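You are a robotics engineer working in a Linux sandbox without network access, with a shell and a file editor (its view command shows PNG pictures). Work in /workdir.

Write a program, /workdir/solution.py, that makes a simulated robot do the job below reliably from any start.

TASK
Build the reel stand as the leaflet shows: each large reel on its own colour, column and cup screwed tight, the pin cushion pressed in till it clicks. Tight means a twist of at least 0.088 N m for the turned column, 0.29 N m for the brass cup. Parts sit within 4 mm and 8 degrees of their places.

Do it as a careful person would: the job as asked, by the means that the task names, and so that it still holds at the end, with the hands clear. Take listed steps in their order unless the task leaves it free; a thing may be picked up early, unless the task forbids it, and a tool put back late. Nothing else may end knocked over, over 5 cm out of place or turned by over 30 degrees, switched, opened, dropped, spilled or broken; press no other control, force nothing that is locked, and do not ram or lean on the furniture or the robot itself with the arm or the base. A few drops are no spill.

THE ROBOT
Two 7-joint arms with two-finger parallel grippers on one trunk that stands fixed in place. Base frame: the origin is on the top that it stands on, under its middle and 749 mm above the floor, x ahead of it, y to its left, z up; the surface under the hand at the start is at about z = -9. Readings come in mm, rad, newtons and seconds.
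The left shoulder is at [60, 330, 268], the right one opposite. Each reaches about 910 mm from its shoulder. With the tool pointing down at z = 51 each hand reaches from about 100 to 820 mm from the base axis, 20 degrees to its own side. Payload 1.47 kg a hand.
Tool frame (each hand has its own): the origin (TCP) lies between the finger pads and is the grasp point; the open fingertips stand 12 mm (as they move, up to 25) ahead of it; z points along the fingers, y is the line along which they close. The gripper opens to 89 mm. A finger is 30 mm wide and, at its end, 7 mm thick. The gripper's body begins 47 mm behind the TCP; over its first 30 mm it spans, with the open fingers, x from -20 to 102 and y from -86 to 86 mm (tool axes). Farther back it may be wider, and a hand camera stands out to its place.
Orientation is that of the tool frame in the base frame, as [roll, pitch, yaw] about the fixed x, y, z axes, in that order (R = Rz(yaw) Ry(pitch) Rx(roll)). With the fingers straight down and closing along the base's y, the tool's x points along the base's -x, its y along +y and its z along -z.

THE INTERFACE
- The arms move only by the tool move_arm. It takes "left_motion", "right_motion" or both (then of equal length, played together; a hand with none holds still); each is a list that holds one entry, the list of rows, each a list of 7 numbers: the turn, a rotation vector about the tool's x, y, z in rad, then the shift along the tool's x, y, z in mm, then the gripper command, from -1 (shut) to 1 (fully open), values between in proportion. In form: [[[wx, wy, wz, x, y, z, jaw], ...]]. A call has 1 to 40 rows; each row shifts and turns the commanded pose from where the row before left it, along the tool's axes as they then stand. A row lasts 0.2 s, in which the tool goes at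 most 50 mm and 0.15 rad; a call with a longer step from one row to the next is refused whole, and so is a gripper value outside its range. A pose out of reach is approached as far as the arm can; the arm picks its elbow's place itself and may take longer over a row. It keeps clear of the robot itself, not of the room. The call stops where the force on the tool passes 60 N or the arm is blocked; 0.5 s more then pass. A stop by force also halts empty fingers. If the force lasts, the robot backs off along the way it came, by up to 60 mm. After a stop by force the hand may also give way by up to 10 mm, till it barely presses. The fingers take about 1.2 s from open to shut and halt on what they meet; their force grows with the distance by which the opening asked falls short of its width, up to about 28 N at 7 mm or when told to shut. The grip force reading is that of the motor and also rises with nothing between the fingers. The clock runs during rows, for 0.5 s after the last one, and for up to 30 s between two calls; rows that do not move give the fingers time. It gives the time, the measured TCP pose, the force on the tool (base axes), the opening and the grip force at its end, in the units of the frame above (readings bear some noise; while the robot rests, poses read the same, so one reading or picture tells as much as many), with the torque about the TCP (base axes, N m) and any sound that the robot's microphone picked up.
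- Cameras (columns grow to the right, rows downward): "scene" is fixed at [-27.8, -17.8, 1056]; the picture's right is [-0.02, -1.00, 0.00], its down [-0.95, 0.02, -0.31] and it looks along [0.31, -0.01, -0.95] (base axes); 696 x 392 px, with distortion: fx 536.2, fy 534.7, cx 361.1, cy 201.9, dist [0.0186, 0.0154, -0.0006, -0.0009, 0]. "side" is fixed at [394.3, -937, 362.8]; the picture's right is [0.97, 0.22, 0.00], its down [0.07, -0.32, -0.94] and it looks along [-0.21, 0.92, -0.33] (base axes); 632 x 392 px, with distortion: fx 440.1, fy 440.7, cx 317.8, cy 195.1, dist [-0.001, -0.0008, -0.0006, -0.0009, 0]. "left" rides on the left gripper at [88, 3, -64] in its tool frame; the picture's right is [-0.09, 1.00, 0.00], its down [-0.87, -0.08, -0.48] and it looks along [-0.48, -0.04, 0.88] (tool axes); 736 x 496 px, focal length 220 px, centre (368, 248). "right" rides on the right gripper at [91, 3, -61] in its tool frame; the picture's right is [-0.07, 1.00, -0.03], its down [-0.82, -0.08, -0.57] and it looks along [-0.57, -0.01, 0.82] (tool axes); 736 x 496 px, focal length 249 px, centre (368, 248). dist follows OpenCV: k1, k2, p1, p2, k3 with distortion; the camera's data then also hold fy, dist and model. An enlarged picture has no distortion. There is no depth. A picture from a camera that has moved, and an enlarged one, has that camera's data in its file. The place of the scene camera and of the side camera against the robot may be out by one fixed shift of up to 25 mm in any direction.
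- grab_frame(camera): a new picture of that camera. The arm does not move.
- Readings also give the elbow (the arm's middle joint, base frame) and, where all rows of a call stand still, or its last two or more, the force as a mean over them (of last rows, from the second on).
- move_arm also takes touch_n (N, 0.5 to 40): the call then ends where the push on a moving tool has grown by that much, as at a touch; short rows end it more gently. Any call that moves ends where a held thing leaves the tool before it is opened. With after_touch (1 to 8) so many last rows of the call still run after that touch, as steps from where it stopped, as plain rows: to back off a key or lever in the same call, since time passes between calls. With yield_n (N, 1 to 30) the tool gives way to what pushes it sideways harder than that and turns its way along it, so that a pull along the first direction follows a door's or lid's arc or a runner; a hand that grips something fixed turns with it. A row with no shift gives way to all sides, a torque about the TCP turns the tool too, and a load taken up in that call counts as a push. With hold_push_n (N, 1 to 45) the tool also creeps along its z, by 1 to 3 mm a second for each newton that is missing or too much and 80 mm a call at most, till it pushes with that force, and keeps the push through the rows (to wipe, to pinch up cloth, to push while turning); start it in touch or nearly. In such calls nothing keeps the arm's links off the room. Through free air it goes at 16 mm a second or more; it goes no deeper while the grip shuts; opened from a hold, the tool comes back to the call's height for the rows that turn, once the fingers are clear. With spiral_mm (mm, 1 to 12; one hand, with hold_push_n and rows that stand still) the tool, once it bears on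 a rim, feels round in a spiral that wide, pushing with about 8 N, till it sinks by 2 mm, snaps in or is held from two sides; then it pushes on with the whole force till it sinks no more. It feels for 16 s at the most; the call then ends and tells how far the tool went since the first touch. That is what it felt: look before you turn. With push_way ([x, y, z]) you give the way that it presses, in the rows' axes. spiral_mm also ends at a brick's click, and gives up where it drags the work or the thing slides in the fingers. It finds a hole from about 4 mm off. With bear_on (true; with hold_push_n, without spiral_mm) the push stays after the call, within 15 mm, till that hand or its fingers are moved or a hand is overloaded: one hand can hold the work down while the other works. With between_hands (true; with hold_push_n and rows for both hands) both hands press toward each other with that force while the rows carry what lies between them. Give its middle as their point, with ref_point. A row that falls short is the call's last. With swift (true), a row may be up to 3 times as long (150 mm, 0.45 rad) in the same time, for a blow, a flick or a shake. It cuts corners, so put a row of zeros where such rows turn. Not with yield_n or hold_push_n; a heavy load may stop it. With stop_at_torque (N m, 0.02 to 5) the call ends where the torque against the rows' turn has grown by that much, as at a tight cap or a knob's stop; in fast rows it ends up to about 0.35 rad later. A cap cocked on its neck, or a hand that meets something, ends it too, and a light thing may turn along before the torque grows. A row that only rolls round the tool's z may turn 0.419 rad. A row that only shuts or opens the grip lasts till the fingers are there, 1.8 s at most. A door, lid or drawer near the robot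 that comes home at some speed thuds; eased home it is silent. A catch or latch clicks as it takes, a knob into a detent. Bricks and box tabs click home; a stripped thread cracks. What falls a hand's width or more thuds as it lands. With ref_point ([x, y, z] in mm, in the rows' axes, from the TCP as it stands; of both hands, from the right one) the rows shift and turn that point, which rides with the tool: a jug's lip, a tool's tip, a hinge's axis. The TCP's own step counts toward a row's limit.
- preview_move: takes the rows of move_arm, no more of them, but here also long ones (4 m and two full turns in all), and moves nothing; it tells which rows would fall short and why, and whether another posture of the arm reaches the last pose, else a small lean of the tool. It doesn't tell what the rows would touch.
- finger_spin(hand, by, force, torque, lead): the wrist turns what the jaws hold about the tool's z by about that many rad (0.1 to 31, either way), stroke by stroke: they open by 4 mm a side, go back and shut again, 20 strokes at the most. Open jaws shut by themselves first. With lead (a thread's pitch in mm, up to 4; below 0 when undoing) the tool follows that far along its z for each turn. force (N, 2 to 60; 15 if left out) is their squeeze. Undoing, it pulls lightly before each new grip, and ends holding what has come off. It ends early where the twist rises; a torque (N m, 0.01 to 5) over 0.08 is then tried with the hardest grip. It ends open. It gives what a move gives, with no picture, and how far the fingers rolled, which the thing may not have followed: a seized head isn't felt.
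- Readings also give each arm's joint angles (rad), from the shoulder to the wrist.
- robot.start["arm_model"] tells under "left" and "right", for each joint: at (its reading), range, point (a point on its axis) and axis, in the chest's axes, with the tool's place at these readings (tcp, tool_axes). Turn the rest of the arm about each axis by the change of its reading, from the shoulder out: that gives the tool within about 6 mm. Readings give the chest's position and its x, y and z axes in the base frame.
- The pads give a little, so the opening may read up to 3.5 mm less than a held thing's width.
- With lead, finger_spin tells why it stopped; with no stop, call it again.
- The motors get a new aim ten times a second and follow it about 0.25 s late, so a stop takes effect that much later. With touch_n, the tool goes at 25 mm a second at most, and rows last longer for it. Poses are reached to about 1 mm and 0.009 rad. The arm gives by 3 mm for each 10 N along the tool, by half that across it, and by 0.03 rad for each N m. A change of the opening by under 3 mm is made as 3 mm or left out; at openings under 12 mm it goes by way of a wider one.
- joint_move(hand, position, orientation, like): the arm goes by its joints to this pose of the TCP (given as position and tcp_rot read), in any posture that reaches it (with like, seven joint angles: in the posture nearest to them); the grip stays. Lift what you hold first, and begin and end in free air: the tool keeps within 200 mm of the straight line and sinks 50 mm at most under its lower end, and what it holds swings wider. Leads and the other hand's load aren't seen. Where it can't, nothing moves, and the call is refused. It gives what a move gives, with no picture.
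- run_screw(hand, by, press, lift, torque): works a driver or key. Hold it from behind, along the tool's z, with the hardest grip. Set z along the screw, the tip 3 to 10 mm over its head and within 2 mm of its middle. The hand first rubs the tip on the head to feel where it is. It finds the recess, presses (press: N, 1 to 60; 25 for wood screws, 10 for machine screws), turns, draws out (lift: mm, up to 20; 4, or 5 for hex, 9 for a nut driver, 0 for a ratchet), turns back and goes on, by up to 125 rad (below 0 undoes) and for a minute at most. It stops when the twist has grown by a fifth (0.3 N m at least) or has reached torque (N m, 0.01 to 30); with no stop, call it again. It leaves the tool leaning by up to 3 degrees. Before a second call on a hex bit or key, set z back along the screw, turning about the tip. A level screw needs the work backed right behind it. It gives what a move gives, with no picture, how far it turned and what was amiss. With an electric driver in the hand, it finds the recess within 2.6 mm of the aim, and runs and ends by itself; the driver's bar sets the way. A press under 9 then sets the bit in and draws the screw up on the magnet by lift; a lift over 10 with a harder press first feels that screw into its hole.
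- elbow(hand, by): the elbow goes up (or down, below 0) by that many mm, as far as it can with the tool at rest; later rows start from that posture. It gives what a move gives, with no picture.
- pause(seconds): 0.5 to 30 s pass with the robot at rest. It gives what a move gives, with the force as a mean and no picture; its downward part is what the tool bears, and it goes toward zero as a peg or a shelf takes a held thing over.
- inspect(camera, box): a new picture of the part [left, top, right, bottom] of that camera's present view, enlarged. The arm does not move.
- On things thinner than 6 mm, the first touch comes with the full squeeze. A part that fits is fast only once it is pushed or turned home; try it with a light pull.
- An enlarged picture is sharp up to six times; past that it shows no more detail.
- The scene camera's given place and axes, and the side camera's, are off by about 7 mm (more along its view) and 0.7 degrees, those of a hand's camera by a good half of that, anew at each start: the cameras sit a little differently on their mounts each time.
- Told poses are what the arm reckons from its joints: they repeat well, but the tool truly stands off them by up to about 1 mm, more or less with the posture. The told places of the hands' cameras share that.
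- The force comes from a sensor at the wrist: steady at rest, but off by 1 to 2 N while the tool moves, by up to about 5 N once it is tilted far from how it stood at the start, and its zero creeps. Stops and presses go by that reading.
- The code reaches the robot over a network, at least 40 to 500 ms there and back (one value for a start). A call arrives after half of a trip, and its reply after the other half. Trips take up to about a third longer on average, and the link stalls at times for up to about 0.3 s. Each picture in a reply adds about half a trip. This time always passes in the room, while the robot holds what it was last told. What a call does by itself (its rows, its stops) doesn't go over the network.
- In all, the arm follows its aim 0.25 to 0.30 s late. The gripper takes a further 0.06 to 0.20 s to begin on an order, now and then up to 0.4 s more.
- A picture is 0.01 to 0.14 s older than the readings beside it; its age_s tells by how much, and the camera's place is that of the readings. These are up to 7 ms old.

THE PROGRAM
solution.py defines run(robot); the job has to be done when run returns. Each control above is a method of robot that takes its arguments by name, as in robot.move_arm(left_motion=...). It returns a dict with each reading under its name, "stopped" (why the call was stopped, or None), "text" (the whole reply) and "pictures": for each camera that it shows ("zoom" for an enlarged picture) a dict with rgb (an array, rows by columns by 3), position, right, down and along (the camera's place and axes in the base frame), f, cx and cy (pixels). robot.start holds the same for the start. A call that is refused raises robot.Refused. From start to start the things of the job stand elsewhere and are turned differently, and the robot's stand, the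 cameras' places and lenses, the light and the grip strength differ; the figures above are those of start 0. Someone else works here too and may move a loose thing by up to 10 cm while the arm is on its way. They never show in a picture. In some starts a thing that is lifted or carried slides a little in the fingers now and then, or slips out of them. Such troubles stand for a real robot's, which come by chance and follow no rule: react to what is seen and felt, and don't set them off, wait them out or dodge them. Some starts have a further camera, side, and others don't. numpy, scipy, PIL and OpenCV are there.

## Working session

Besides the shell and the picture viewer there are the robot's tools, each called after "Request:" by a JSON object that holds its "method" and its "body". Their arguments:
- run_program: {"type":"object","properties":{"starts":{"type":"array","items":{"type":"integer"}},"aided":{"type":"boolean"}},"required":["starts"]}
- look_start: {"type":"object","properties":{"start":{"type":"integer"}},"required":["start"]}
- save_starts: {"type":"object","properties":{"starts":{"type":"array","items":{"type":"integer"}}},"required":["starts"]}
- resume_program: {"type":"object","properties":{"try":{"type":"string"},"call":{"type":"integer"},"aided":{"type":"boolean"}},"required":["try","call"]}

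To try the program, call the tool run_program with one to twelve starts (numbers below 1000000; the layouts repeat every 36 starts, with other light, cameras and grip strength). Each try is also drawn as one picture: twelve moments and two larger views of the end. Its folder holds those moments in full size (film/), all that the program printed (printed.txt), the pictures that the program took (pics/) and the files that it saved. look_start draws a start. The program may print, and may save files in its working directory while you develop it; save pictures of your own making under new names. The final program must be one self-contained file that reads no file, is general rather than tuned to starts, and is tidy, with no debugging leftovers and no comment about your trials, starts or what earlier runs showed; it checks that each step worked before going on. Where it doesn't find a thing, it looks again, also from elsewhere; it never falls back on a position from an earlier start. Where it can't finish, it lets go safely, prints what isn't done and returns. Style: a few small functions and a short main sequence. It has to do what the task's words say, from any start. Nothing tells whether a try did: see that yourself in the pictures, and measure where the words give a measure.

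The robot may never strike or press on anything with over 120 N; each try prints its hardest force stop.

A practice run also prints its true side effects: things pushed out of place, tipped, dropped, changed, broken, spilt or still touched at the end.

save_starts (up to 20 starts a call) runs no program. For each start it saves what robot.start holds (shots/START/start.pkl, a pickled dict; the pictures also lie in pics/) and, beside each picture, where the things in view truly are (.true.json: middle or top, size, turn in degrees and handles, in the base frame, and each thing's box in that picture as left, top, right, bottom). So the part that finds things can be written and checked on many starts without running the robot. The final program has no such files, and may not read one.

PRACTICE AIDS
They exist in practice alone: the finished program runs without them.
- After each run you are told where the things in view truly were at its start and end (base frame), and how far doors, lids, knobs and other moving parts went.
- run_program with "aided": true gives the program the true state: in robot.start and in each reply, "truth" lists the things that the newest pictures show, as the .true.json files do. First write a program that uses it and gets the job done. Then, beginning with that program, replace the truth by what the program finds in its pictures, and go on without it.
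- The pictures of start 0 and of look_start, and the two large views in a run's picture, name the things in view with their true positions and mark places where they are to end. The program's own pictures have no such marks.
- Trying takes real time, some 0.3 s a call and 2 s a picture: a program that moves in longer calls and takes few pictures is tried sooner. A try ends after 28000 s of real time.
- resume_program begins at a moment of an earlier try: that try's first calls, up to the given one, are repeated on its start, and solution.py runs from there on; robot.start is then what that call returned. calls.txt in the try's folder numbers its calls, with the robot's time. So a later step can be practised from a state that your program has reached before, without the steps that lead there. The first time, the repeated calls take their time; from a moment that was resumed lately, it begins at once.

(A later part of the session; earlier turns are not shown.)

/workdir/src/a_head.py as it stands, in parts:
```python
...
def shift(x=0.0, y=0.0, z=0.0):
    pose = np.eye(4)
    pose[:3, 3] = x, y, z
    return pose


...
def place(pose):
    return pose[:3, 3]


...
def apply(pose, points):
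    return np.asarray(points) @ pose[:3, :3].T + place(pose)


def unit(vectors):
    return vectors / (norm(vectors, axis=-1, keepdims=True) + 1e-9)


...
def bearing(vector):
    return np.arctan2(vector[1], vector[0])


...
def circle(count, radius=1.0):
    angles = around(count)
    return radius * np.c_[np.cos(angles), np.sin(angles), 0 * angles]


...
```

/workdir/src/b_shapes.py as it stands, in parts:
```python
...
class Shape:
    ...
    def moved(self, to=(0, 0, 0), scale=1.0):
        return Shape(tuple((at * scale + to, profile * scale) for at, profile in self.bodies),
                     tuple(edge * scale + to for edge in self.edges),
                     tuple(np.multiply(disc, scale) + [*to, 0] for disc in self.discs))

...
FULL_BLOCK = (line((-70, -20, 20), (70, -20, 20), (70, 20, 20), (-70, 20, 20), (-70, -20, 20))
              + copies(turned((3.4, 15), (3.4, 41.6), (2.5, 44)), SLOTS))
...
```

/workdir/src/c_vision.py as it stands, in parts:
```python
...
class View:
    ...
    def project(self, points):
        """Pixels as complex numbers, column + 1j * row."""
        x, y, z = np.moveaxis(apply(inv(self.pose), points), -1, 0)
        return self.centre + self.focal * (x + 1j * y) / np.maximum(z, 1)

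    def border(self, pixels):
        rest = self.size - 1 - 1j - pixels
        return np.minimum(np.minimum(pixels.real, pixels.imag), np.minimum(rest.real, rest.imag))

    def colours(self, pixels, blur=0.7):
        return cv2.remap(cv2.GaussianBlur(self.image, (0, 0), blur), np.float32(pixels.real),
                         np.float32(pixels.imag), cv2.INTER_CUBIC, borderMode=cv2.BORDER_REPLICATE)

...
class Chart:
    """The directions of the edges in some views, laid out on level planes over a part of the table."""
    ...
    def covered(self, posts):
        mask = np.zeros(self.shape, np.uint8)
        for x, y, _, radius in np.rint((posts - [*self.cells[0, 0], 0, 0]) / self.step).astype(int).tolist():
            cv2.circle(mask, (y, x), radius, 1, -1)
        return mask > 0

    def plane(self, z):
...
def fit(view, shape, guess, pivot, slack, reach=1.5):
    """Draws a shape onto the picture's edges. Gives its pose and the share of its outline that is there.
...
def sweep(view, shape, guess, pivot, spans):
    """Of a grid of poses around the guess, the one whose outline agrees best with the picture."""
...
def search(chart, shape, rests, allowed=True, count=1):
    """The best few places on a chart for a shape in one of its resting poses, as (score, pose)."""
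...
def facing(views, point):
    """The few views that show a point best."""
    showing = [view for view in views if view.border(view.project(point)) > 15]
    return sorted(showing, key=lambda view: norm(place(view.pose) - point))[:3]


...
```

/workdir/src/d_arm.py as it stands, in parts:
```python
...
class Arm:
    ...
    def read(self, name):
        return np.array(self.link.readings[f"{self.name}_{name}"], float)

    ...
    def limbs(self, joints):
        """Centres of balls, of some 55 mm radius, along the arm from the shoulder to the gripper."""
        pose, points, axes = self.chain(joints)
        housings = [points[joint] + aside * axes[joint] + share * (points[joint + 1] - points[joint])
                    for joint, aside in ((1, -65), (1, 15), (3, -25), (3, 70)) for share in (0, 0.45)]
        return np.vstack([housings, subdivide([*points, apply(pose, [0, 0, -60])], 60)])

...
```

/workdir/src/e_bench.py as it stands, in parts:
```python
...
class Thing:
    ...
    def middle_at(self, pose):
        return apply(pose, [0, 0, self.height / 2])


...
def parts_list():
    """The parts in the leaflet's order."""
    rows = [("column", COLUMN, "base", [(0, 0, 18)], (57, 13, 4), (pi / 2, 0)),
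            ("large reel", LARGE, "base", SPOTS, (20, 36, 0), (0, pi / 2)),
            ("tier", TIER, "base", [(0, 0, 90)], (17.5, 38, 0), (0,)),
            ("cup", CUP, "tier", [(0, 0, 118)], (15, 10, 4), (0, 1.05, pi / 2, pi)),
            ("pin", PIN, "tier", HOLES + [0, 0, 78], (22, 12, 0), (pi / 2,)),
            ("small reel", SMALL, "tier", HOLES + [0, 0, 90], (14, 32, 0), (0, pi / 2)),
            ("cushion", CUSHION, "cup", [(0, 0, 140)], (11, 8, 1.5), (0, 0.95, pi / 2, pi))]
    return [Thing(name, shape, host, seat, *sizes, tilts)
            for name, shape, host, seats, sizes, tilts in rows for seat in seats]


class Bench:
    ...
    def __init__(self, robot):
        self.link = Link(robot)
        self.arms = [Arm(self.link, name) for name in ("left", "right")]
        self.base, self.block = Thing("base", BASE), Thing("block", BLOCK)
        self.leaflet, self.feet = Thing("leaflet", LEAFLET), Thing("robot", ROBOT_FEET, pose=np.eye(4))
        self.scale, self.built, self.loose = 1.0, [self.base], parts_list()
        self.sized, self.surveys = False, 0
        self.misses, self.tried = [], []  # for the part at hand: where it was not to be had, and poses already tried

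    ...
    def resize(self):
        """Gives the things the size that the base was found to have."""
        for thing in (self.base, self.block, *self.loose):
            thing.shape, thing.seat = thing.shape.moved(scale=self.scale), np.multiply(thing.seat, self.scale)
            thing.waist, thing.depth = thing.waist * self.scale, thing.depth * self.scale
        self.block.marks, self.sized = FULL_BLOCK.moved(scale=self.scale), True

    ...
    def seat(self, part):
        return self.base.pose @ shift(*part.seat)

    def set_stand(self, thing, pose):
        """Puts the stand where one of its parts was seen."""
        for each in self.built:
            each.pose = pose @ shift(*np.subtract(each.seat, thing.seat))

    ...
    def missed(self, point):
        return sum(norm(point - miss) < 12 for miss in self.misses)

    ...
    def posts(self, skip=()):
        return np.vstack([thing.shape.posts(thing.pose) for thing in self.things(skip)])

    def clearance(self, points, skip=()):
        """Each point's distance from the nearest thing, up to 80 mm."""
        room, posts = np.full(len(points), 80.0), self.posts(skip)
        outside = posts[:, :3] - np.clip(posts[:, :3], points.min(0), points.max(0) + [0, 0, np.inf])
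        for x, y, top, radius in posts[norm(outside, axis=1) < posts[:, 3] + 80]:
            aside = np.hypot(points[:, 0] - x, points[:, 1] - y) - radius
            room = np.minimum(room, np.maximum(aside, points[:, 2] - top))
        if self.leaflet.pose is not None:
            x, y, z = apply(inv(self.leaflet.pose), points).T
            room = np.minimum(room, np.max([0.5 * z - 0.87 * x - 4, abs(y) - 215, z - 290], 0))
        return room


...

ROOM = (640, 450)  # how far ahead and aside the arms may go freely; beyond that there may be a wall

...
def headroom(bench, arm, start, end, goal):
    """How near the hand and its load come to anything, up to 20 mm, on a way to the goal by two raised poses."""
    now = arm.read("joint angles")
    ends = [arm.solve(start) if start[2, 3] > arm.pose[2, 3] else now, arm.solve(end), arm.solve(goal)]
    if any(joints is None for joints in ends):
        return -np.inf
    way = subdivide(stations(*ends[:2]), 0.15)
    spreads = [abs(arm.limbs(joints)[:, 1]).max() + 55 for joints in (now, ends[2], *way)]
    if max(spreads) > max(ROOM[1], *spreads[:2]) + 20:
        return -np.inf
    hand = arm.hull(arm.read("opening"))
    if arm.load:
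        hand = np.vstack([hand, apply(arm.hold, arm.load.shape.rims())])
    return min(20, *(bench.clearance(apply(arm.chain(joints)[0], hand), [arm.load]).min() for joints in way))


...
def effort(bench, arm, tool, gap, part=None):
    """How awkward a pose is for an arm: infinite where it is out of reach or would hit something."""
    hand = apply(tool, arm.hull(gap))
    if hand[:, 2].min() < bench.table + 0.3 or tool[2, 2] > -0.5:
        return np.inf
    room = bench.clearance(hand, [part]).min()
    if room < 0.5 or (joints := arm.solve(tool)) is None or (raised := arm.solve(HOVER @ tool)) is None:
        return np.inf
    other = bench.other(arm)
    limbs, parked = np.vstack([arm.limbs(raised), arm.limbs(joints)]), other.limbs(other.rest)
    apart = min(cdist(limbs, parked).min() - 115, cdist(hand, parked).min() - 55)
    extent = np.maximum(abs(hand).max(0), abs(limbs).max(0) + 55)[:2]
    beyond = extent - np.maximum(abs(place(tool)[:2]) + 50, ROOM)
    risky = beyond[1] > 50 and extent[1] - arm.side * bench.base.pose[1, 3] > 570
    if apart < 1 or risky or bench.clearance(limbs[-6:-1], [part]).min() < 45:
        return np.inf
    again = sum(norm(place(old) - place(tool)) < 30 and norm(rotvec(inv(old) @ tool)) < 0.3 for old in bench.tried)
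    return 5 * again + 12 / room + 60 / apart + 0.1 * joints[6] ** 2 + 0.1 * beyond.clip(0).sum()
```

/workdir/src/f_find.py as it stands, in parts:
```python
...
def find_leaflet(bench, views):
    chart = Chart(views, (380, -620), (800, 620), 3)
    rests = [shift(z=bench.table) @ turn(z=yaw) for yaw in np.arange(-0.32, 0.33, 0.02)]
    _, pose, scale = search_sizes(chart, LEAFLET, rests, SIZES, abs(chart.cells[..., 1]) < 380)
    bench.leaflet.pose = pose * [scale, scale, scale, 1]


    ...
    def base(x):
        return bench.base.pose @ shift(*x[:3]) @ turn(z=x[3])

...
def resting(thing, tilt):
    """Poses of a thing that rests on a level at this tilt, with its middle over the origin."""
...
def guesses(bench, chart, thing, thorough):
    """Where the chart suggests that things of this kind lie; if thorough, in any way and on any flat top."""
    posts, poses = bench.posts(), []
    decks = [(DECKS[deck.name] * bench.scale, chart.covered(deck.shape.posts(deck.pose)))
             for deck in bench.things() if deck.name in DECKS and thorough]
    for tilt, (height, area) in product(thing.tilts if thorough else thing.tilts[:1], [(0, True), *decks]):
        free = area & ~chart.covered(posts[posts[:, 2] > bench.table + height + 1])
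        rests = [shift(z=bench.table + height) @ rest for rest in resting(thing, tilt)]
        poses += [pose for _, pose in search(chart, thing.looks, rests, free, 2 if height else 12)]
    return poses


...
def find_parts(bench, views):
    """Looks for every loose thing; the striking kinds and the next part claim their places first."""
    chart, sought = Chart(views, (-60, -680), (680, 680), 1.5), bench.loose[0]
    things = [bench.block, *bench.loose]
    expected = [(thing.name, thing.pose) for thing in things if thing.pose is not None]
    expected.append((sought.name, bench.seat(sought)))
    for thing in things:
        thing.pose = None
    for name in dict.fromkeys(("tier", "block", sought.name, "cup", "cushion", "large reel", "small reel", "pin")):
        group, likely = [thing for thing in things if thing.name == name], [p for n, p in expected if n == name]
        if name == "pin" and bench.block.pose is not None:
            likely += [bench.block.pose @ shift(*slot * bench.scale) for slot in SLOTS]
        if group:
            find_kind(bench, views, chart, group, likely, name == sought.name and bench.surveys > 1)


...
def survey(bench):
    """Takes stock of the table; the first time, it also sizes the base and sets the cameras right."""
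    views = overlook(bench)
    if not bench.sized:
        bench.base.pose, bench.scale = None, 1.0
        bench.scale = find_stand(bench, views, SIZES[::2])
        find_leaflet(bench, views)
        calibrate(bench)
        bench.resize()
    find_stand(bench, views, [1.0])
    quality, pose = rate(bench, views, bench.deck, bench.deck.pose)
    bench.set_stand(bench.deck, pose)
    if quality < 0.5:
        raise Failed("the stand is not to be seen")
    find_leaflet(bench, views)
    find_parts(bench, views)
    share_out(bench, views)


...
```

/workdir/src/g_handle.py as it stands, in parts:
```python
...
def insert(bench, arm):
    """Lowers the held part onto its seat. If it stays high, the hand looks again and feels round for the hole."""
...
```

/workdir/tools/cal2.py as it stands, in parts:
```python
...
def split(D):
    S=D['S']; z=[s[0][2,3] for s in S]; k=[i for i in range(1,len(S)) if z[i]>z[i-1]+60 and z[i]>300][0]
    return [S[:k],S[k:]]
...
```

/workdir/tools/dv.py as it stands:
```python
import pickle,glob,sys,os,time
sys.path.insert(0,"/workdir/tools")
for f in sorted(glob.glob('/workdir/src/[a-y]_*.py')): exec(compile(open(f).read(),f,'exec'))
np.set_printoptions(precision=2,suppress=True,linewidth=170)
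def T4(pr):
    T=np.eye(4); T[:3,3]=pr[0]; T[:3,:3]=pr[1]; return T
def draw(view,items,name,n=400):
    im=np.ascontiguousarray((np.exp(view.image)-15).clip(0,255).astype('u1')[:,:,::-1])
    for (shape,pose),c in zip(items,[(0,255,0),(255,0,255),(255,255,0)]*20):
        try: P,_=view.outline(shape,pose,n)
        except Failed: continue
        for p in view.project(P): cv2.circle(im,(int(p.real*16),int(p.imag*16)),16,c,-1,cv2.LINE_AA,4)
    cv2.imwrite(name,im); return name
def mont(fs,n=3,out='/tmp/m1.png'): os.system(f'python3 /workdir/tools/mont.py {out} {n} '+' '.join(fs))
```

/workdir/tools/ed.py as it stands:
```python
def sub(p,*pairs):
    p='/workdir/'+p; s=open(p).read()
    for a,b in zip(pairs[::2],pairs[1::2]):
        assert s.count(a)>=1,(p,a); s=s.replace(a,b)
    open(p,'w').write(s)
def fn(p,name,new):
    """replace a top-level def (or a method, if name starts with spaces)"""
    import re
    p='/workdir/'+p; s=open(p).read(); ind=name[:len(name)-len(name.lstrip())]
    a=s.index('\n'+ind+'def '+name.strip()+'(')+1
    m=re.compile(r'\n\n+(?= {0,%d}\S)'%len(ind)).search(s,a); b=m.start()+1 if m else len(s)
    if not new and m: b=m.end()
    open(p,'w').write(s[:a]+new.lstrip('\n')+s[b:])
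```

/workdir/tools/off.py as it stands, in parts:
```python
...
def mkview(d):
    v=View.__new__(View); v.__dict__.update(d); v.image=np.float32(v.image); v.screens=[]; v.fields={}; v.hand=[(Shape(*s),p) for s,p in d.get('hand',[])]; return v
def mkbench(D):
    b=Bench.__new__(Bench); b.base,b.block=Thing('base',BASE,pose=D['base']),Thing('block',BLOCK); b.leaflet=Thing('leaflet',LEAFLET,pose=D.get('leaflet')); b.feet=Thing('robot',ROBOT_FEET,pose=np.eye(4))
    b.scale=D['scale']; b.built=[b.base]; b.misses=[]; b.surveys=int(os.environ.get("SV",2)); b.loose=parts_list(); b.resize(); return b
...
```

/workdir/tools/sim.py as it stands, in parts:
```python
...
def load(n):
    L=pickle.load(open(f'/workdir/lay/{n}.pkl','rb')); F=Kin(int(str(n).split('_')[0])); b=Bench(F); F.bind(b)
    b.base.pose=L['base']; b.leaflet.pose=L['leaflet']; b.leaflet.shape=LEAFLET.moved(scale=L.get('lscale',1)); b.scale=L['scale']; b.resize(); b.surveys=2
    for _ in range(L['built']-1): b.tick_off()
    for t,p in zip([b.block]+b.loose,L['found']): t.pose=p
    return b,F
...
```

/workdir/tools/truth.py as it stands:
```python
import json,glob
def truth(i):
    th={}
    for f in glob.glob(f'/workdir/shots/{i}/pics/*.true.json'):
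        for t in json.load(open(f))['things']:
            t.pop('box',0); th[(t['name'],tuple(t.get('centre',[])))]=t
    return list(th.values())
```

```bash
cd /workdir && W=200 tools/lg 253 'DROP cup' 22 | grep -v 'FAILED in [gih].* dropped' | cut -c1-170; W=150 tools/lg 250 'DROP pin' 200 | grep -E 'survey|FAILED|PART' | tail -n +4 | cut -c1-130; ls runs/040_start{213,250,252,253,254}/sv*.pkl | tr '\n' ' ' | sed 's/runs.040_start//g'; cat tools/svv.py tools/tfind.py
```

```text
607 DROP cup [333.8 143.4 195.9]
608     ['heard: thud']
615   done clear_hands
645 survey base [ 263.    63.3 -174.6] block [ 351 -183    8]; cup [641 434  15]T60; pin [ 356 -130   25]; pin [ 352 -166   25]; pin [ 349 -201   25]; pin [ 346 -236   25
651       l p [633.9, 370.1, 172.1] j7 -2.463 F [0.7, -0.7, 0.5] Tz -0.03 o 88.8 g 0.1   the arm was blocked (hand on something 
651 FAILED in glide stopped (left hand): the arm was blocked (hand on something outside); the commanded pose is now the measured one left [653.9 442.8 106.5] [-0.2 -0.1 -
651 FAILED in hover stopped (left hand): the arm was blocked (hand on something outside); the commanded pose is now the measured one q 0.52
658   done clear_hands
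689 survey base [ 263.1   63.2 -174.6] block [ 351 -183    8]; cup [640 434  15]T60; pin [ 356 -130   25]; pin [ 353 -165   25]; pin [ 349 -201   25]; pin [ 346 -237   25
689   done make_room
694       l p [636.0, 371.1, 168.1] j7 -2.494 F [0.7, -0.4, 0.3] Tz 0.0 o 88.8 g 0.0   the arm was blocked (hand on something 
694 FAILED in glide stopped (left hand): the arm was blocked (hand on something outside); the commanded pose is now the measured one left [653.3 442.3 106.5] [-0.2 -0.1 -
694 FAILED in hover stopped (left hand): the arm was blocked (hand on something outside); the commanded pose is now the measured one q 0.67
701   done clear_hands
731 survey base [ 263.    63.5 -174.6] block [ 351 -183    8]; cup [641 434  15]T60; pin [ 356 -130   25]; pin [ 353 -166   25]; pin [ 349 -201   25]; pin [ 346 -237   25
731   done make_room
737       l p [646.3, 371.2, 171.7] j7 -2.478 F [0.7, -0.4, 0.1] Tz -0.01 o 88.8 g 0.1   the arm was blocked (hand on something 
737 FAILED in glide stopped (left hand): the arm was blocked (hand on something outside); the commanded pose is now the measured one left [654.2 441.9 106.5] [-0.2 -0.1 -
737 FAILED in hover stopped (left hand): the arm was blocked (hand on something outside); the commanded pose is now the measured one q 0.66
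758 survey base [321.3 164.7 176.9] block [379 -71  10]; pin [ 371 -128   28]; pin [385 183  22]T89; small [366 324  15]; small [5
785 PART pin t 1547.8 cpu 241
785 FAILED in hover no hand can get at the pin q 0.96
822 survey base [321.2 165.2 177. ] block [379 -71  10]; pin [412 -27   3]T89; small [367 324  15]; small [519 394  15]; small [ 3
822 FAILED in hover no hand can get at the pin q 0.33
861 survey base [321.4 164.9 177. ] block [378 -71  10]; pin [380 -91  28]; small [366 325  15]; small [519 394  15]; small [ 329 
869 FAILED in locate the pin is not where it was seen q 0.34
906 survey base [321.4 164.9 177. ] block [378 -71  10]; pin [ 376 -124   28]; small [366 325  15]; small [519 394  15]; small [ 3
915 FAILED in locate the pin is not where it was seen q 0.18
952 survey base [321.2 165.  177. ] block [378 -71  10]; pin [390 -20  28]; small [366 325  15]; small [519 394  15]; small [ 329 
960 FAILED in locate the pin is not where it was seen q 0.30
997 survey base [321.3 165.  177. ] block [379 -71  10]; pin [327 204 120]; small [366 324  15]; small [519 394  15]; small [ 329 
1008 FAILED in take the fingers were held up on their way q 0.76
1044 survey base [321.2 164.8 177.1] block [378 -71  10]; pin None; small [366 324  15]; small [519 394  15]; small [ 329 -208   1
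1044 FAILED in add_part the pin could not be fitted q 0.29
213/sv1.pkl 213/sv2.pkl 213/sv3.pkl 213/sv4.pkl 213/sv5.pkl 213/sv6.pkl 213/sv7.pkl 213/sv8.pkl 250/sv1.pkl 250/sv10.pkl 250/sv2.pkl 250/sv3.pkl 250/sv4.pkl 250/sv5.pkl 250/sv6.pkl 250/sv7.pkl 250/sv8.pkl 250/sv9.pkl 252/sv1.pkl 252/sv10.pkl 252/sv11.pkl 252/sv12.pkl 252/sv13.pkl 252/sv14.pkl 252/sv15.pkl 252/sv2.pkl 252/sv3.pkl 252/sv4.pkl 252/sv5.pkl 252/sv6.pkl 252/sv7.pkl 252/sv8.pkl 252/sv9.pkl 253/sv1.pkl 253/sv10.pkl 253/sv2.pkl 253/sv3.pkl 253/sv4.pkl 253/sv5.pkl 253/sv6.pkl 253/sv7.pkl 253/sv8.pkl 253/sv9.pkl 254/sv1.pkl 254/sv2.pkl 254/sv3.pkl 254/sv4.pkl 254/sv5.pkl 254/sv6.pkl 254/sv7.pkl 254/sv8.pkl 254/sv9.pkl # survey view crop around a point: file n x y [x y ...]
exec(open('/workdir/tools/off.py').read())
fs=[]
for a in sys.argv[1:]:
    f,x,y=a.split(','); D=pickle.load(open(f,'rb')); b=fullbench(D,int(f.split('start')[1].split('/')[0])); V=[mkview(d) for d in D['views']]; p=np.array([float(x),float(y),0])
    v=facing(V,p)[0]; n=draw(v,[(t.looks,t.pose) for t in b.things([b.feet])],'/tmp/s%d.png'%len(fs),40); c=v.project(p); im=cv2.imread(n)
    cv2.imwrite(n,cv2.getRectSubPix(im,(400,300),(c.real,c.imag))); fs.append(n)
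mont(fs,min(4,len(fs)))
exec(open('/workdir/tools/off.py').read())
_fk,_rate=find_kind,rate
def rate(b,V,t,g): r=_rate(b,V,t,g); R.append(r); return r
def find_kind(b,V,ch,group,likely,th):
    R.clear(); _fk(b,V,ch,group,likely,th); name=group[0].name
    o=[];seen=[]
    for q,p in sorted(R,key=lambda r:-r[0]):
        m=apply(p,[0,0,group[0].height/2])
        if any(norm(m-x)<15 for x in seen): continue
        seen.append(m)
        if T:
            nt=min(T,key=lambda t:norm(m[:2]-t['centre'][:2])); d=norm(m[:2]-nt['centre'][:2])
            ok=KEY[name] in nt['name'] and d<4 or name in('cup','cushion') and d>25 and q>.75 or name=='block' and 'pin' in nt['name'] and d<22 or len(o)==len(group)
        else: ok=not th
        o.append('%.0f'%(100*q)+('' if ok else '(%d,%d,%d)'%tuple(m))+('L' if p[2,2]<.9 else ''))
        if len(o)>len(group): break
    out.append(name[:5]+' '+' '.join(o[:-1])+' > '+o[-1])
for f in sys.argv[1:]:
    D=pickle.load(open(f,'rb')); T=D.get('truth'); V=[mkview(d) for d in D['views']]; b=mkbench(D); out=[]; R=[]; t0=time.time()
    for _ in range(D.get('built',1)-1): b.built.append(b.loose.pop(0))
    b.set_stand(b.base,b.base.pose); b.misses=D.get('misses',[])
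    for t,p in zip([b.block]+b.loose,D.get('before',[])): t.pose=p
    if b.leaflet.pose is None: find_leaflet(b,V)
    find_parts(b,V); print(f[-13:-4],'%.0fs'%(time.time()-t0),' | '.join(out),flush=True)
if os.environ.get('RSS'):
    import resource; print('rss',resource.getrusage(resource.RUSAGE_SELF).ru_maxrss//1024)
```

```bash
cd /workdir && R=runs/040_start; python3 tools/svv.py ${R}213/sv3.pkl,359,-192 ${R}254/sv5.pkl,334,-25 ${R}250/sv5.pkl,378,80 ${R}252/sv7.pkl,287,185 ${R}252/sv9.pkl,287,185 ${R}253/sv5.pkl,641,434 ${R}252/sv9.pkl,537,-619 ${R}248/sv4.pkl,350,240; tools/tf ${R}252/sv{7,8,9,10}.pkl ${R}248/sv4.pkl ${R}213/sv3.pkl ${R}254/sv5.pkl
```

```text
rt213/sv3 22s tier 52(354,-189,12) > 33(286,-48,30) | block 94 > 70 | cup 95 > 45 | cushi 68 > 44 | small 85 83 78 77 > 48 | pin 92 92 92 91 > 84L
rt248/sv4 33s block 71 > 34 | cushi 91(283,166,147) > 59(278,109,119)L
rt252/sv7 21s block 79 > 54 | pin 95(348,313,20) 93(368,346,20) 78(541,-617,-4)L > 73(400,-605,-4)L | cushi 93 > 52 | small 81 79 73 66 > 40
rt252/sv8 21s block 79 > 54 | pin 95(348,313,20) 93(368,345,20) 79(399,-606,-4)L > 75(540,-618,-4)L | cushi 95 > 47 | small 79 78 71 61 > 39
rt252/sv9 21s block 80 > 66 | pin 95(348,313,20) 93(368,346,20) 78(399,-607,-4)L > 78(537,-618,-4)L | cushi 93 > 49 | small 81 77 77 65 > 31
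rt254/sv5 22s tier 62(332,-26,11) > 36(414,127,28) | block 82 > 62 | cup 96 > 58 | cushi 96 > 64 | small 88 82 77 61 > 49 | pin 94 93 90 76L > 75L
t252/sv10 21s block 71 > 51 | pin 76(537,-618,-4)L > 72(126,-580,-4)L | cushi 92 > 48 | small 80 74 71 59 > 32
```

View /tmp/m1.png

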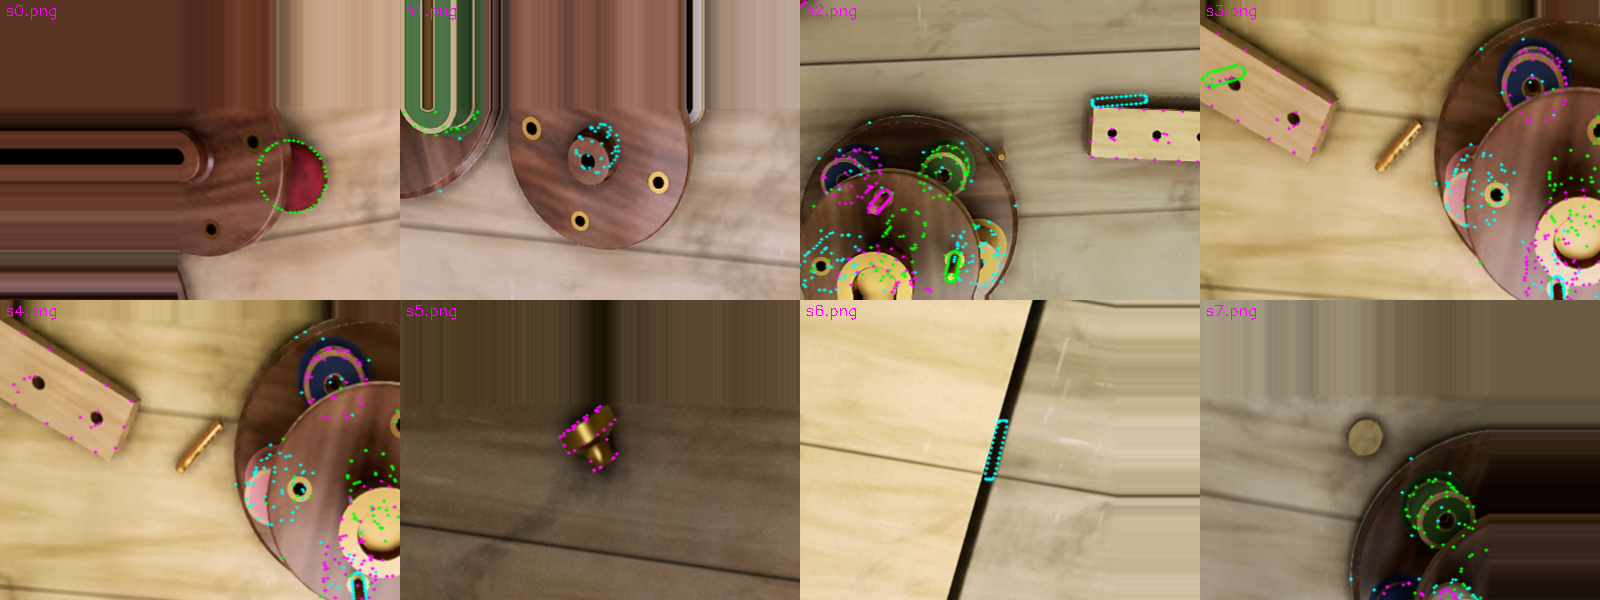

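```bash
cd /workdir && cat > /tmp/t2.py <<'E'
exec(open('/workdir/tools/off.py').read())
import glob
ims=[]
for f in sorted(glob.glob('runs/040_start*/sv1.pkl'))+sorted(glob.glob('runs/035_start*/sv1.pkl')):
    D=pickle.load(open(f,'rb')); V=[mkview(d) for d in D['views']]; L=D['leaflet']; z=D['base'][2,3]
    cells=np.moveaxis(np.mgrid[900:480:-3,700:-700:-3],0,-1); P=np.insert(cells,2,z,axis=2).astype(float)
    tot=0;w=1e-6
    for v in V:
        px=v.project(P); k=(v.border(px)>2)*unit(place(v.pose)-P)[...,2]**20
        tot=tot+k[...,None]*(np.exp(v.colours(px))-15); w=w+k
    im=np.uint8(np.clip(tot/w[...,None]*1.3,0,255))[...,::-1].copy()
    back=apply(L,[[170,-208,0],[170,208,0]])
    for x,y,_ in back: cv2.circle(im,(int((700-y)/3),int((900-x)/3)),2,(0,0,255),-1)
    r=int((900-L[0,3]-170)/3); im[r,::6]=(0,255,0)
    cv2.putText(im,f[14:17]+' %d'%L[0,3],(2,12),0,.4,(255,0,255)); ims.append(im)
while len(ims)%3: ims.append(ims[0]*0)
cv2.imwrite('/tmp/m1.png',np.vstack([np.hstack(ims[i:i+3]) for i in range(0,len(ims),3)]))
E
python3 /tmp/t2.py
```

```text
(no output)
```

View /tmp/m1.png

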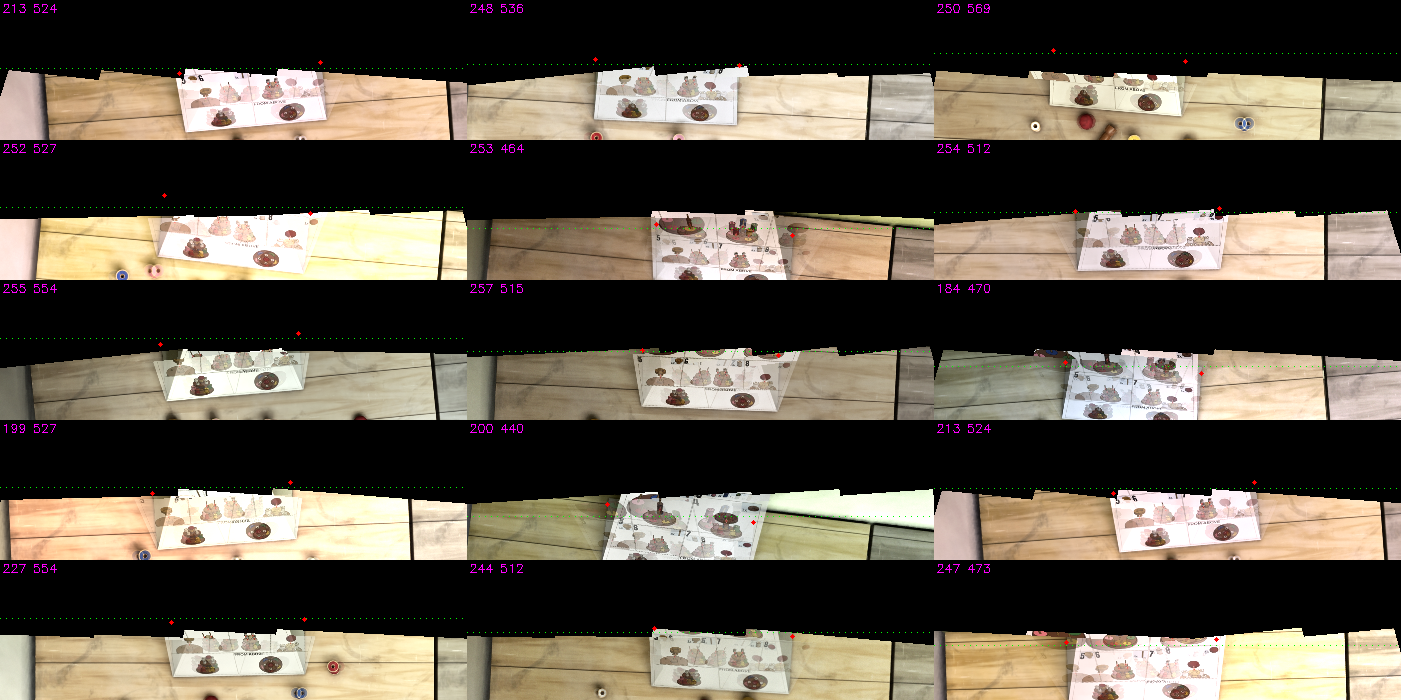

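```bash
cd /workdir && cp -r src /tmp/src_bak40 && python3 - <<'E'
exec(open('/workdir/tools/ed.py').read())
sub('src/e_bench.py',
"""            room = np.minimum(room, np.max([0.5 * z - 0.87 * x - 4, abs(y) - 215, z - 290], 0))
""",
"""            sheet = np.max([0.5 * z - 0.87 * x - 4, abs(y) - 215, z - 290], 0)
            wall = 195 - 0.1 * abs(y) - x
            room = np.min([room, sheet, wall], 0)
""",
"Each point's distance from the nearest thing, up to 80 mm.", "Each point's distance from the nearest thing or from the wall behind the leaflet, up to 80 mm.",
"ROOM = (640, 450)  # how far ahead and aside the arms", "ROOM = 450  # how far aside the arms",
"max(ROOM[1], *spreads[:2])", "max(ROOM, *spreads[:2])",
"""    extent = np.maximum(abs(hand).max(0), abs(limbs).max(0) + 55)[:2]
    beyond = extent - np.maximum(abs(place(tool)[:2]) + 50, ROOM)
    risky = beyond[1] > 50 and extent[1] - arm.side * bench.base.pose[1, 3] > 570
""",
"""    spread = max(abs(hand[:, 1]).max(), abs(limbs[:, 1]).max() + 55)
    beyond = max(0, spread - max(abs(tool[1, 3]) + 50, ROOM))
    risky = spread > max(ROOM + 50, arm.side * bench.base.pose[1, 3] + 570)
""",
"0.1 * beyond.clip(0).sum()", "0.1 * beyond",
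"(22, 12, 0), (pi / 2,))", "(22, 12, 0), (0, pi / 2))",
"self.sized, self.surveys = False, 0", "self.surveys, self.first_views = 0, []",
"self.block.marks, self.sized = FULL_BLOCK.moved(scale=self.scale), True", "self.block.marks = FULL_BLOCK.moved(scale=self.scale)")
sub('src/f_find.py', "2 if height else 12)", "3 if height else 25 if thorough else 12)",
"    if not bench.sized:\n", "    if not bench.first_views:\n",
"        bench.resize()\n", "        bench.resize()\n        bench.first_views = views\n",
"name == sought.name and bench.surveys > 1", "name == sought.name and views is not bench.first_views",
"""    expected.append((sought.name, bench.seat(sought)))
""", """    expected += [(sought.name, pose) for pose in (sought.lay, bench.seat(sought)) if sought.lay is not None]
""")
fn('src/f_find.py', 'doubt', '''def settle(views, thing, pose):
    """Lets a pose tilt and rise, for a thing that may have come to lie on another."""
    for reach, view in product((12, 6, 3), facing(views, thing.middle_at(pose))):
        pivot = pose @ shift(z=thing.height / 2)
        pose = sweep(view, thing.shape, pose, pivot, (0, 0, 0, 0, 0, 0.8))
        pose = fit(view, thing.shape, pose, pivot, (5, 5, 5, 0.1, 0.1, 0.1), reach)[0]
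    return pose
''')
fn('src/f_find.py', 'find_kind', '''def rate_unexpected(bench, views, thing, guess):
    """Marks a sighting down for an odd way or place to lie, and for what was already there at first."""
    quality, pose = rate(bench, views, thing, guess)
    tilted = abs(pose[2, 2] - np.cos(thing.tilts[0])) > 1e-6
    raised = thing.middle_at(pose)[2] > bench.table + thing.height / 2 + 10
    if quality > 0.5 and views is not bench.first_views:
        quality -= 0.6 * max(0, rate(bench, bench.first_views, thing, pose)[0] - quality / 2)
    return quality - 0.1 - 0.08 * tilted - 0.08 * raised, pose


def find_kind(bench, views, chart, group, likely, thorough):
    """Gives the things of one kind the best of the places that were expected or that the chart suggests."""
    kind = group[0]
    rated = [rate(bench, views, kind, guess) for guess in likely]
    rated += [rate_unexpected(bench, views, kind, guess) for guess in guesses(bench, chart, kind, thorough)]
    for thing in group:
        rated.sort(key=lambda one: -one[0])
        if thorough and rated[0][0] < 0.65:
            rated += [rate_unexpected(bench, views, kind, settle(views, kind, pose)) for _, pose in rated[:4]]
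        scores = [quality - 0.2 * bench.missed(kind.middle_at(pose)) for quality, pose in rated]
        if max(scores, default=0) < 0.4:
            break
        thing.pose = rated[np.argmax(scores)][1]
        rated = [one for one in rated if norm(kind.middle_at(one[1]) - thing.middle) > 15]
''')
E
cat > tools/tfind.py <<'E'
exec(open('/workdir/tools/off.py').read())
import glob
_fk,_rate,_ru=find_kind,rate,rate_unexpected
inner=[0]
def rate(b,V,t,g):
    r=_rate(b,V,t,g)
    if not inner[0]: R.append((*r,'e'))
    return r
def rate_unexpected(b,V,t,g):
    inner[0]=1; r=_ru(b,V,t,g); inner[0]=0; R.append((*r,'u')); return r
def find_kind(b,V,ch,group,likely,th):
    name=group[0].name
    if os.environ.get('ONLY') and name not in ('tier','block',b.loose[0].name): return
    R.clear(); _fk(b,V,ch,group,likely,th)
    o=[];seen=[]
    for q,p,k in sorted(R,key=lambda r:-r[0]):
        m=apply(p,[0,0,group[0].height/2])
        if any(norm(m-x)<15 for x in seen): continue
        seen.append(m)
        o.append('%.0f'%(100*q)+('' if not th else k+'(%d,%d,%d)'%tuple(m))+('T%d'%np.degrees(np.arccos(p[2,2].clip(-1,1))) if p[2,2]<.999 and th else ''))
        if len(o)>len(group): break
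    out.append(name[:5]+' '+' '.join(o[:-1])+' > '+o[-1])
for f in sys.argv[1:]:
    D=pickle.load(open(f,'rb')); V=[mkview(d) for d in D['views']]; b=mkbench(D); out=[]; R=[]; t0=time.time()
    f1=min(glob.glob(os.path.dirname(f)+'/sv*.pkl'),key=lambda s:int(s.split('sv')[-1][:-4])); D1=pickle.load(open(f1,'rb'))
    b.first_views=V if f1==f else [mkview(d) for d in D1['views']]
    for _ in range(D.get('built',1)-1): b.built.append(b.loose.pop(0))
    b.set_stand(b.base,b.base.pose); b.misses=[]
    for t,p in zip([b.block]+b.loose,D.get('before',[])): t.pose=p
    if f1!=f: b.loose[0].lay=D1['found'][D['built']]
    if b.leaflet.pose is None: find_leaflet(b,V)
    find_parts(b,V); print(f[5:8],f.split('start')[1][:-4],'%.0fs'%(time.time()-t0),' | '.join(out),flush=True)
E
R=runs/040_start; ONLY=1 tools/tf ${R}252/sv{7,9,10,12}.pkl ${R}248/sv4.pkl ${R}213/sv{3,4,5}.pkl ${R}254/sv{4,5,6}.pkl ${R}250/sv{4,5,6}.pkl ${R}253/sv5.pkl runs/035_start247/sv{3,5,6}.pkl
```

```text
035 247/sv3 23s block 77 > 24 | pin 91e(379,-182,23) 69u(365,-135,20)T89 > 48u(357,-374,18)
035 247/sv5 28s block 74 > 24 | pin 92e(379,-183,23) 57u(364,-139,20)T89 > 51e(381,-146,23)
035 247/sv6 22s block 70 > 25 | pin 70u(365,-138,20)T89 > 65e(381,-178,23)
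040 213/sv3 19s tier 42u(354,-189,12) > 27e(278,-74,100) | block 94 > 40
040 213/sv4 18s tier 59u(358,-191,23)T14 > 28e(277,-75,100) | block 93 > 43
040 213/sv5 14s tier 67e(354,-186,12) > 25e(277,-74,100) | block 93 > 42
040 248/sv4 42s block 71 > 24 | cushi 91e(283,166,147) > 37u(377,-513,8)
040 250/sv4 28s block 79 > 37 | pin 94e(370,-127,27) 83u(377,79,22) > 63u(320,117,132)
040 250/sv5 29s block 69 > 40 | pin 80u(377,79,22) > 74u(321,117,132)
040 250/sv6 27s block 73 > 39 | pin 83u(377,79,22) > 73e(413,-27,2)T89
040 252/sv10 28s block 70 > 34 | pin 76e(537,-618,-4)T89 > 51u(455,19,14)
040 252/sv12 29s block 71 > 35 | pin 66u(288,186,-4)T89 > 53e(352,313,20)
040 252/sv7 33s block 79 > 34 | pin 95e(348,313,20) 93e(368,346,20) 49u(350,313,36) > 46e(333,282,20)
040 252/sv9 33s block 80 > 36 | pin 95e(348,313,20) 93e(368,346,20) 67u(290,184,10)T79 > 56u(286,185,-4)T89
040 253/sv5 57s block 93 > 40 | cup 63u(640,434,15)T60 > 37u(275,271,0)T15
040 254/sv4 18s tier 69u(333,-24,23)T16 > 34e(383,124,98) | block 89 > 38
040 254/sv5 17s tier 70u(333,-24,23)T15 > 33e(384,117,98) | block 89 > 37
040 254/sv6 18s tier 68u(333,-23,22)T15 > 38e(380,125,98) | block 90 > 24
```

```bash
cd /workdir && cat > tools/svall.py <<'E'
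# crops of a point in all survey views that show it: file x y [z]
exec(open('/workdir/tools/off.py').read())
rows=[]
for a in sys.argv[1:]:
    f,x,y=a.split(','); D=pickle.load(open(f,'rb')); V=[mkview(d) for d in D['views']]; p=np.array([float(x),float(y),0]); ims=[]
    for v in sorted(V,key=lambda v:norm(place(v.pose)-p)):
        c=v.project(p)
        if v.border(c)>-20 and len(ims)<5:
            im=np.uint8(np.clip(np.exp(v.image)-15,0,255))[...,::-1]; ims.append(cv2.warpAffine(im,np.float32([[1,0,140-c.real],[0,1,110-c.imag]]),(280,220)))
    rows.append(np.hstack(ims+[ims[0]*0]*(5-len(ims))))
cv2.imwrite('/tmp/m1.png',np.vstack(rows))
E
R=runs/040_start; python3 tools/svall.py ${R}248/sv4.pkl,380,230 ${R}252/sv10.pkl,287,185 ${R}252/sv7.pkl,287,185
```

```text
(no output)
```

View /tmp/m1.png

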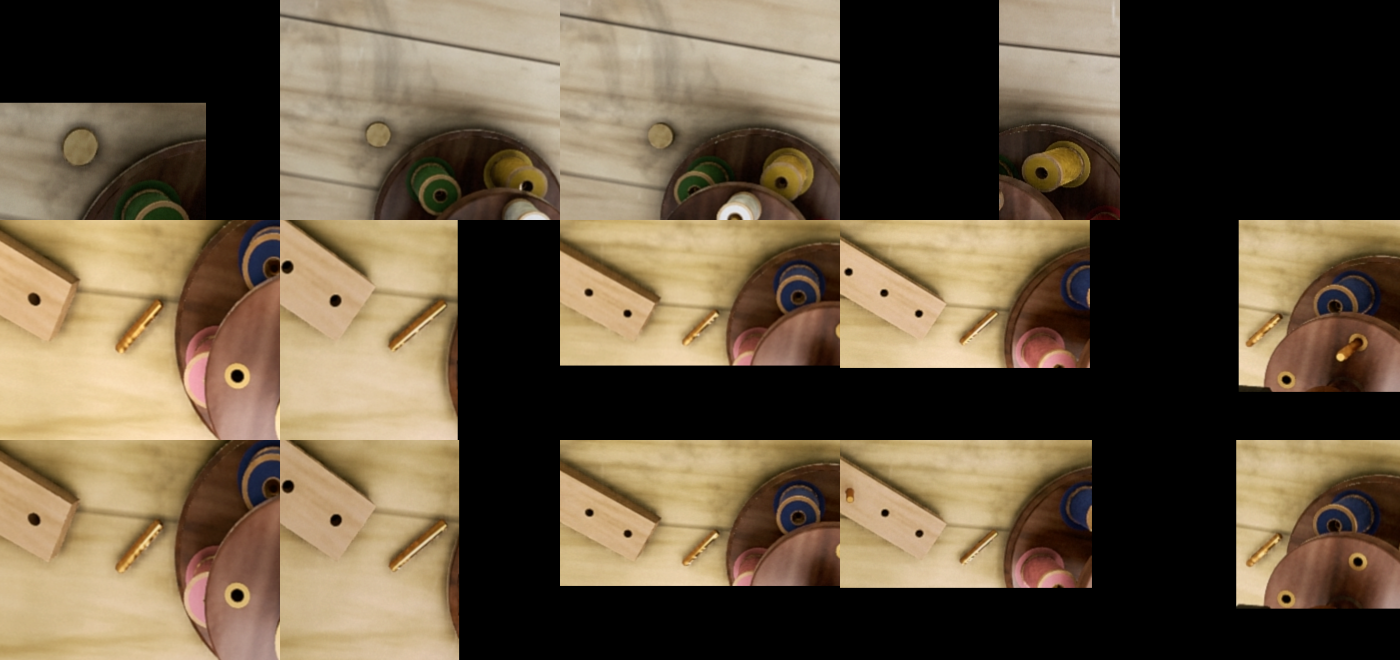

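```bash
cd /workdir && cat > /tmp/t3.py <<'E'
exec(open('/workdir/tools/off.py').read())
def match(self, points, tangents):
    wanted = -np.exp(2j * bearing(tangents.T))
    wanted -= G * wanted.mean()
    score = np.zeros(self.shape, np.float32).ravel()
    for (x, y, z), way in zip(np.rint(points / [self.step, self.step, 3]).astype(int), wanted / abs(wanted).sum()):
        first = self.spare + x * self.shape[1] + y
        score += np.float32([way.real, way.imag]) @ self.plane(3 * z)[:, first:first + score.size]
    return score.reshape(self.shape)
Chart.match=match
for f,p in [('runs/040_start252/sv%d.pkl'%i,(287,185)) for i in (7,9,10,12)]+[('runs/020_start150/sv3.pkl',None)]:
    D=pickle.load(open(f,'rb')); V=[mkview(d) for d in D['views']]; b=mkbench(D); V1=[mkview(d) for d in pickle.load(open(os.path.dirname(f)+'/sv1.pkl','rb'))['views']]
    t=[x for x in b.loose if x.name=='pin'][0]
    if p is None:
        l=[t.middle_at(q) for q in D['found'] if q is not None and q[2,2]<.5]; print(l)
        if not l: continue
        p=l[0][:2]
    ch=Chart(V,(-60,-680),(680,680),1.5); ch1=Chart(V1,(-60,-680),(680,680),1.5); rests=[shift(z=b.table)@r for r in resting(t,pi/2)]
    for sub_ in (0,1):
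      if sub_:
        for z in ch.planes: ch.planes[z]=ch.planes[z]-ch1.plane(z)
      for G in (.8,.5):
        r=search(ch,t.shape,rests[:len(rests)//2+1],~ch.covered(b.posts()),80); d=[norm(t.middle_at(q)[:2]-p) for _,q in r]; k=np.argmin(d)
        print(f[-12:],sub_,G,'rank',k,'d %.0f'%d[k],'score %.2f best %.2f 12th %.2f'%(r[k][0],r[0][0],r[12][0]),[tuple(t.middle_at(q)[:2].astype(int).tolist()) for _,q in r[:12:3]])
E
python3 /tmp/t3.py
```

```text
t252/sv7.pkl 0 0.8 rank 21 d 2 score 0.36 best 0.46 12th 0.37 [(139, -287), (196, 593), (418, -608), (571, -621)]
t252/sv7.pkl 0 0.5 rank 43 d 2 score 0.35 best 0.51 12th 0.44 [(139, -287), (418, -608), (625, -626), (400, -606)]
t252/sv7.pkl 1 0.8 rank 1 d 2 score 0.33 best 0.35 12th 0.24 [(-48, 631), (165, 74), (327, 148), (276, 166)]
t252/sv7.pkl 1 0.5 rank 0 d 7 score 0.35 best 0.35 12th 0.23 [(292, 188), (387, -212), (435, -215), (415, -240)]
t252/sv9.pkl 0 0.8 rank 29 d 2 score 0.35 best 0.40 12th 0.37 [(141, -287), (196, 593), (535, -618), (247, -591)]
t252/sv9.pkl 0 0.5 rank 40 d 2 score 0.35 best 0.48 12th 0.44 [(399, -606), (417, -608), (466, -612), (585, -623)]
t252/sv9.pkl 1 0.8 rank 0 d 4 score 0.33 best 0.33 12th 0.24 [(289, 188), (652, -240), (-29, 634), (-33, 535)]
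t252/sv9.pkl 1 0.5 rank 0 d 4 score 0.36 best 0.36 12th 0.24 [(289, 188), (394, -471), (175, 136), (327, 148)]
252/sv10.pkl 0 0.8 rank 26 d 2 score 0.35 best 0.42 12th 0.37 [(400, -606), (-18, -569), (385, -575), (244, -591)]
252/sv10.pkl 0 0.5 rank 42 d 2 score 0.35 best 0.48 12th 0.44 [(400, -606), (-18, -569), (223, -590), (54, -575)]
252/sv10.pkl 1 0.8 rank 3 d 7 score 0.31 best 0.39 12th 0.24 [(-48, 628), (292, 188), (415, -243), (429, -269)]
252/sv10.pkl 1 0.5 rank 2 d 7 score 0.35 best 0.38 12th 0.23 [(-48, 628), (387, -215), (327, 148), (388, -490)]
252/sv12.pkl 0 0.8 rank 32 d 2 score 0.34 best 0.41 12th 0.36 [(141, -371), (666, -600), (478, 568), (196, 592)]
252/sv12.pkl 0 0.5 rank 42 d 5 score 0.34 best 0.47 12th 0.43 [(481, -614), (633, -627), (600, -624), (228, -590)]
252/sv12.pkl 1 0.8 rank 1 d 7 score 0.33 best 0.38 12th 0.24 [(-42, 628), (387, -212), (-12, 637), (415, -243)]
252/sv12.pkl 1 0.5 rank 1 d 7 score 0.36 best 0.37 12th 0.23 [(-42, 628), (387, -215), (381, 364), (672, -252)]
[]
```

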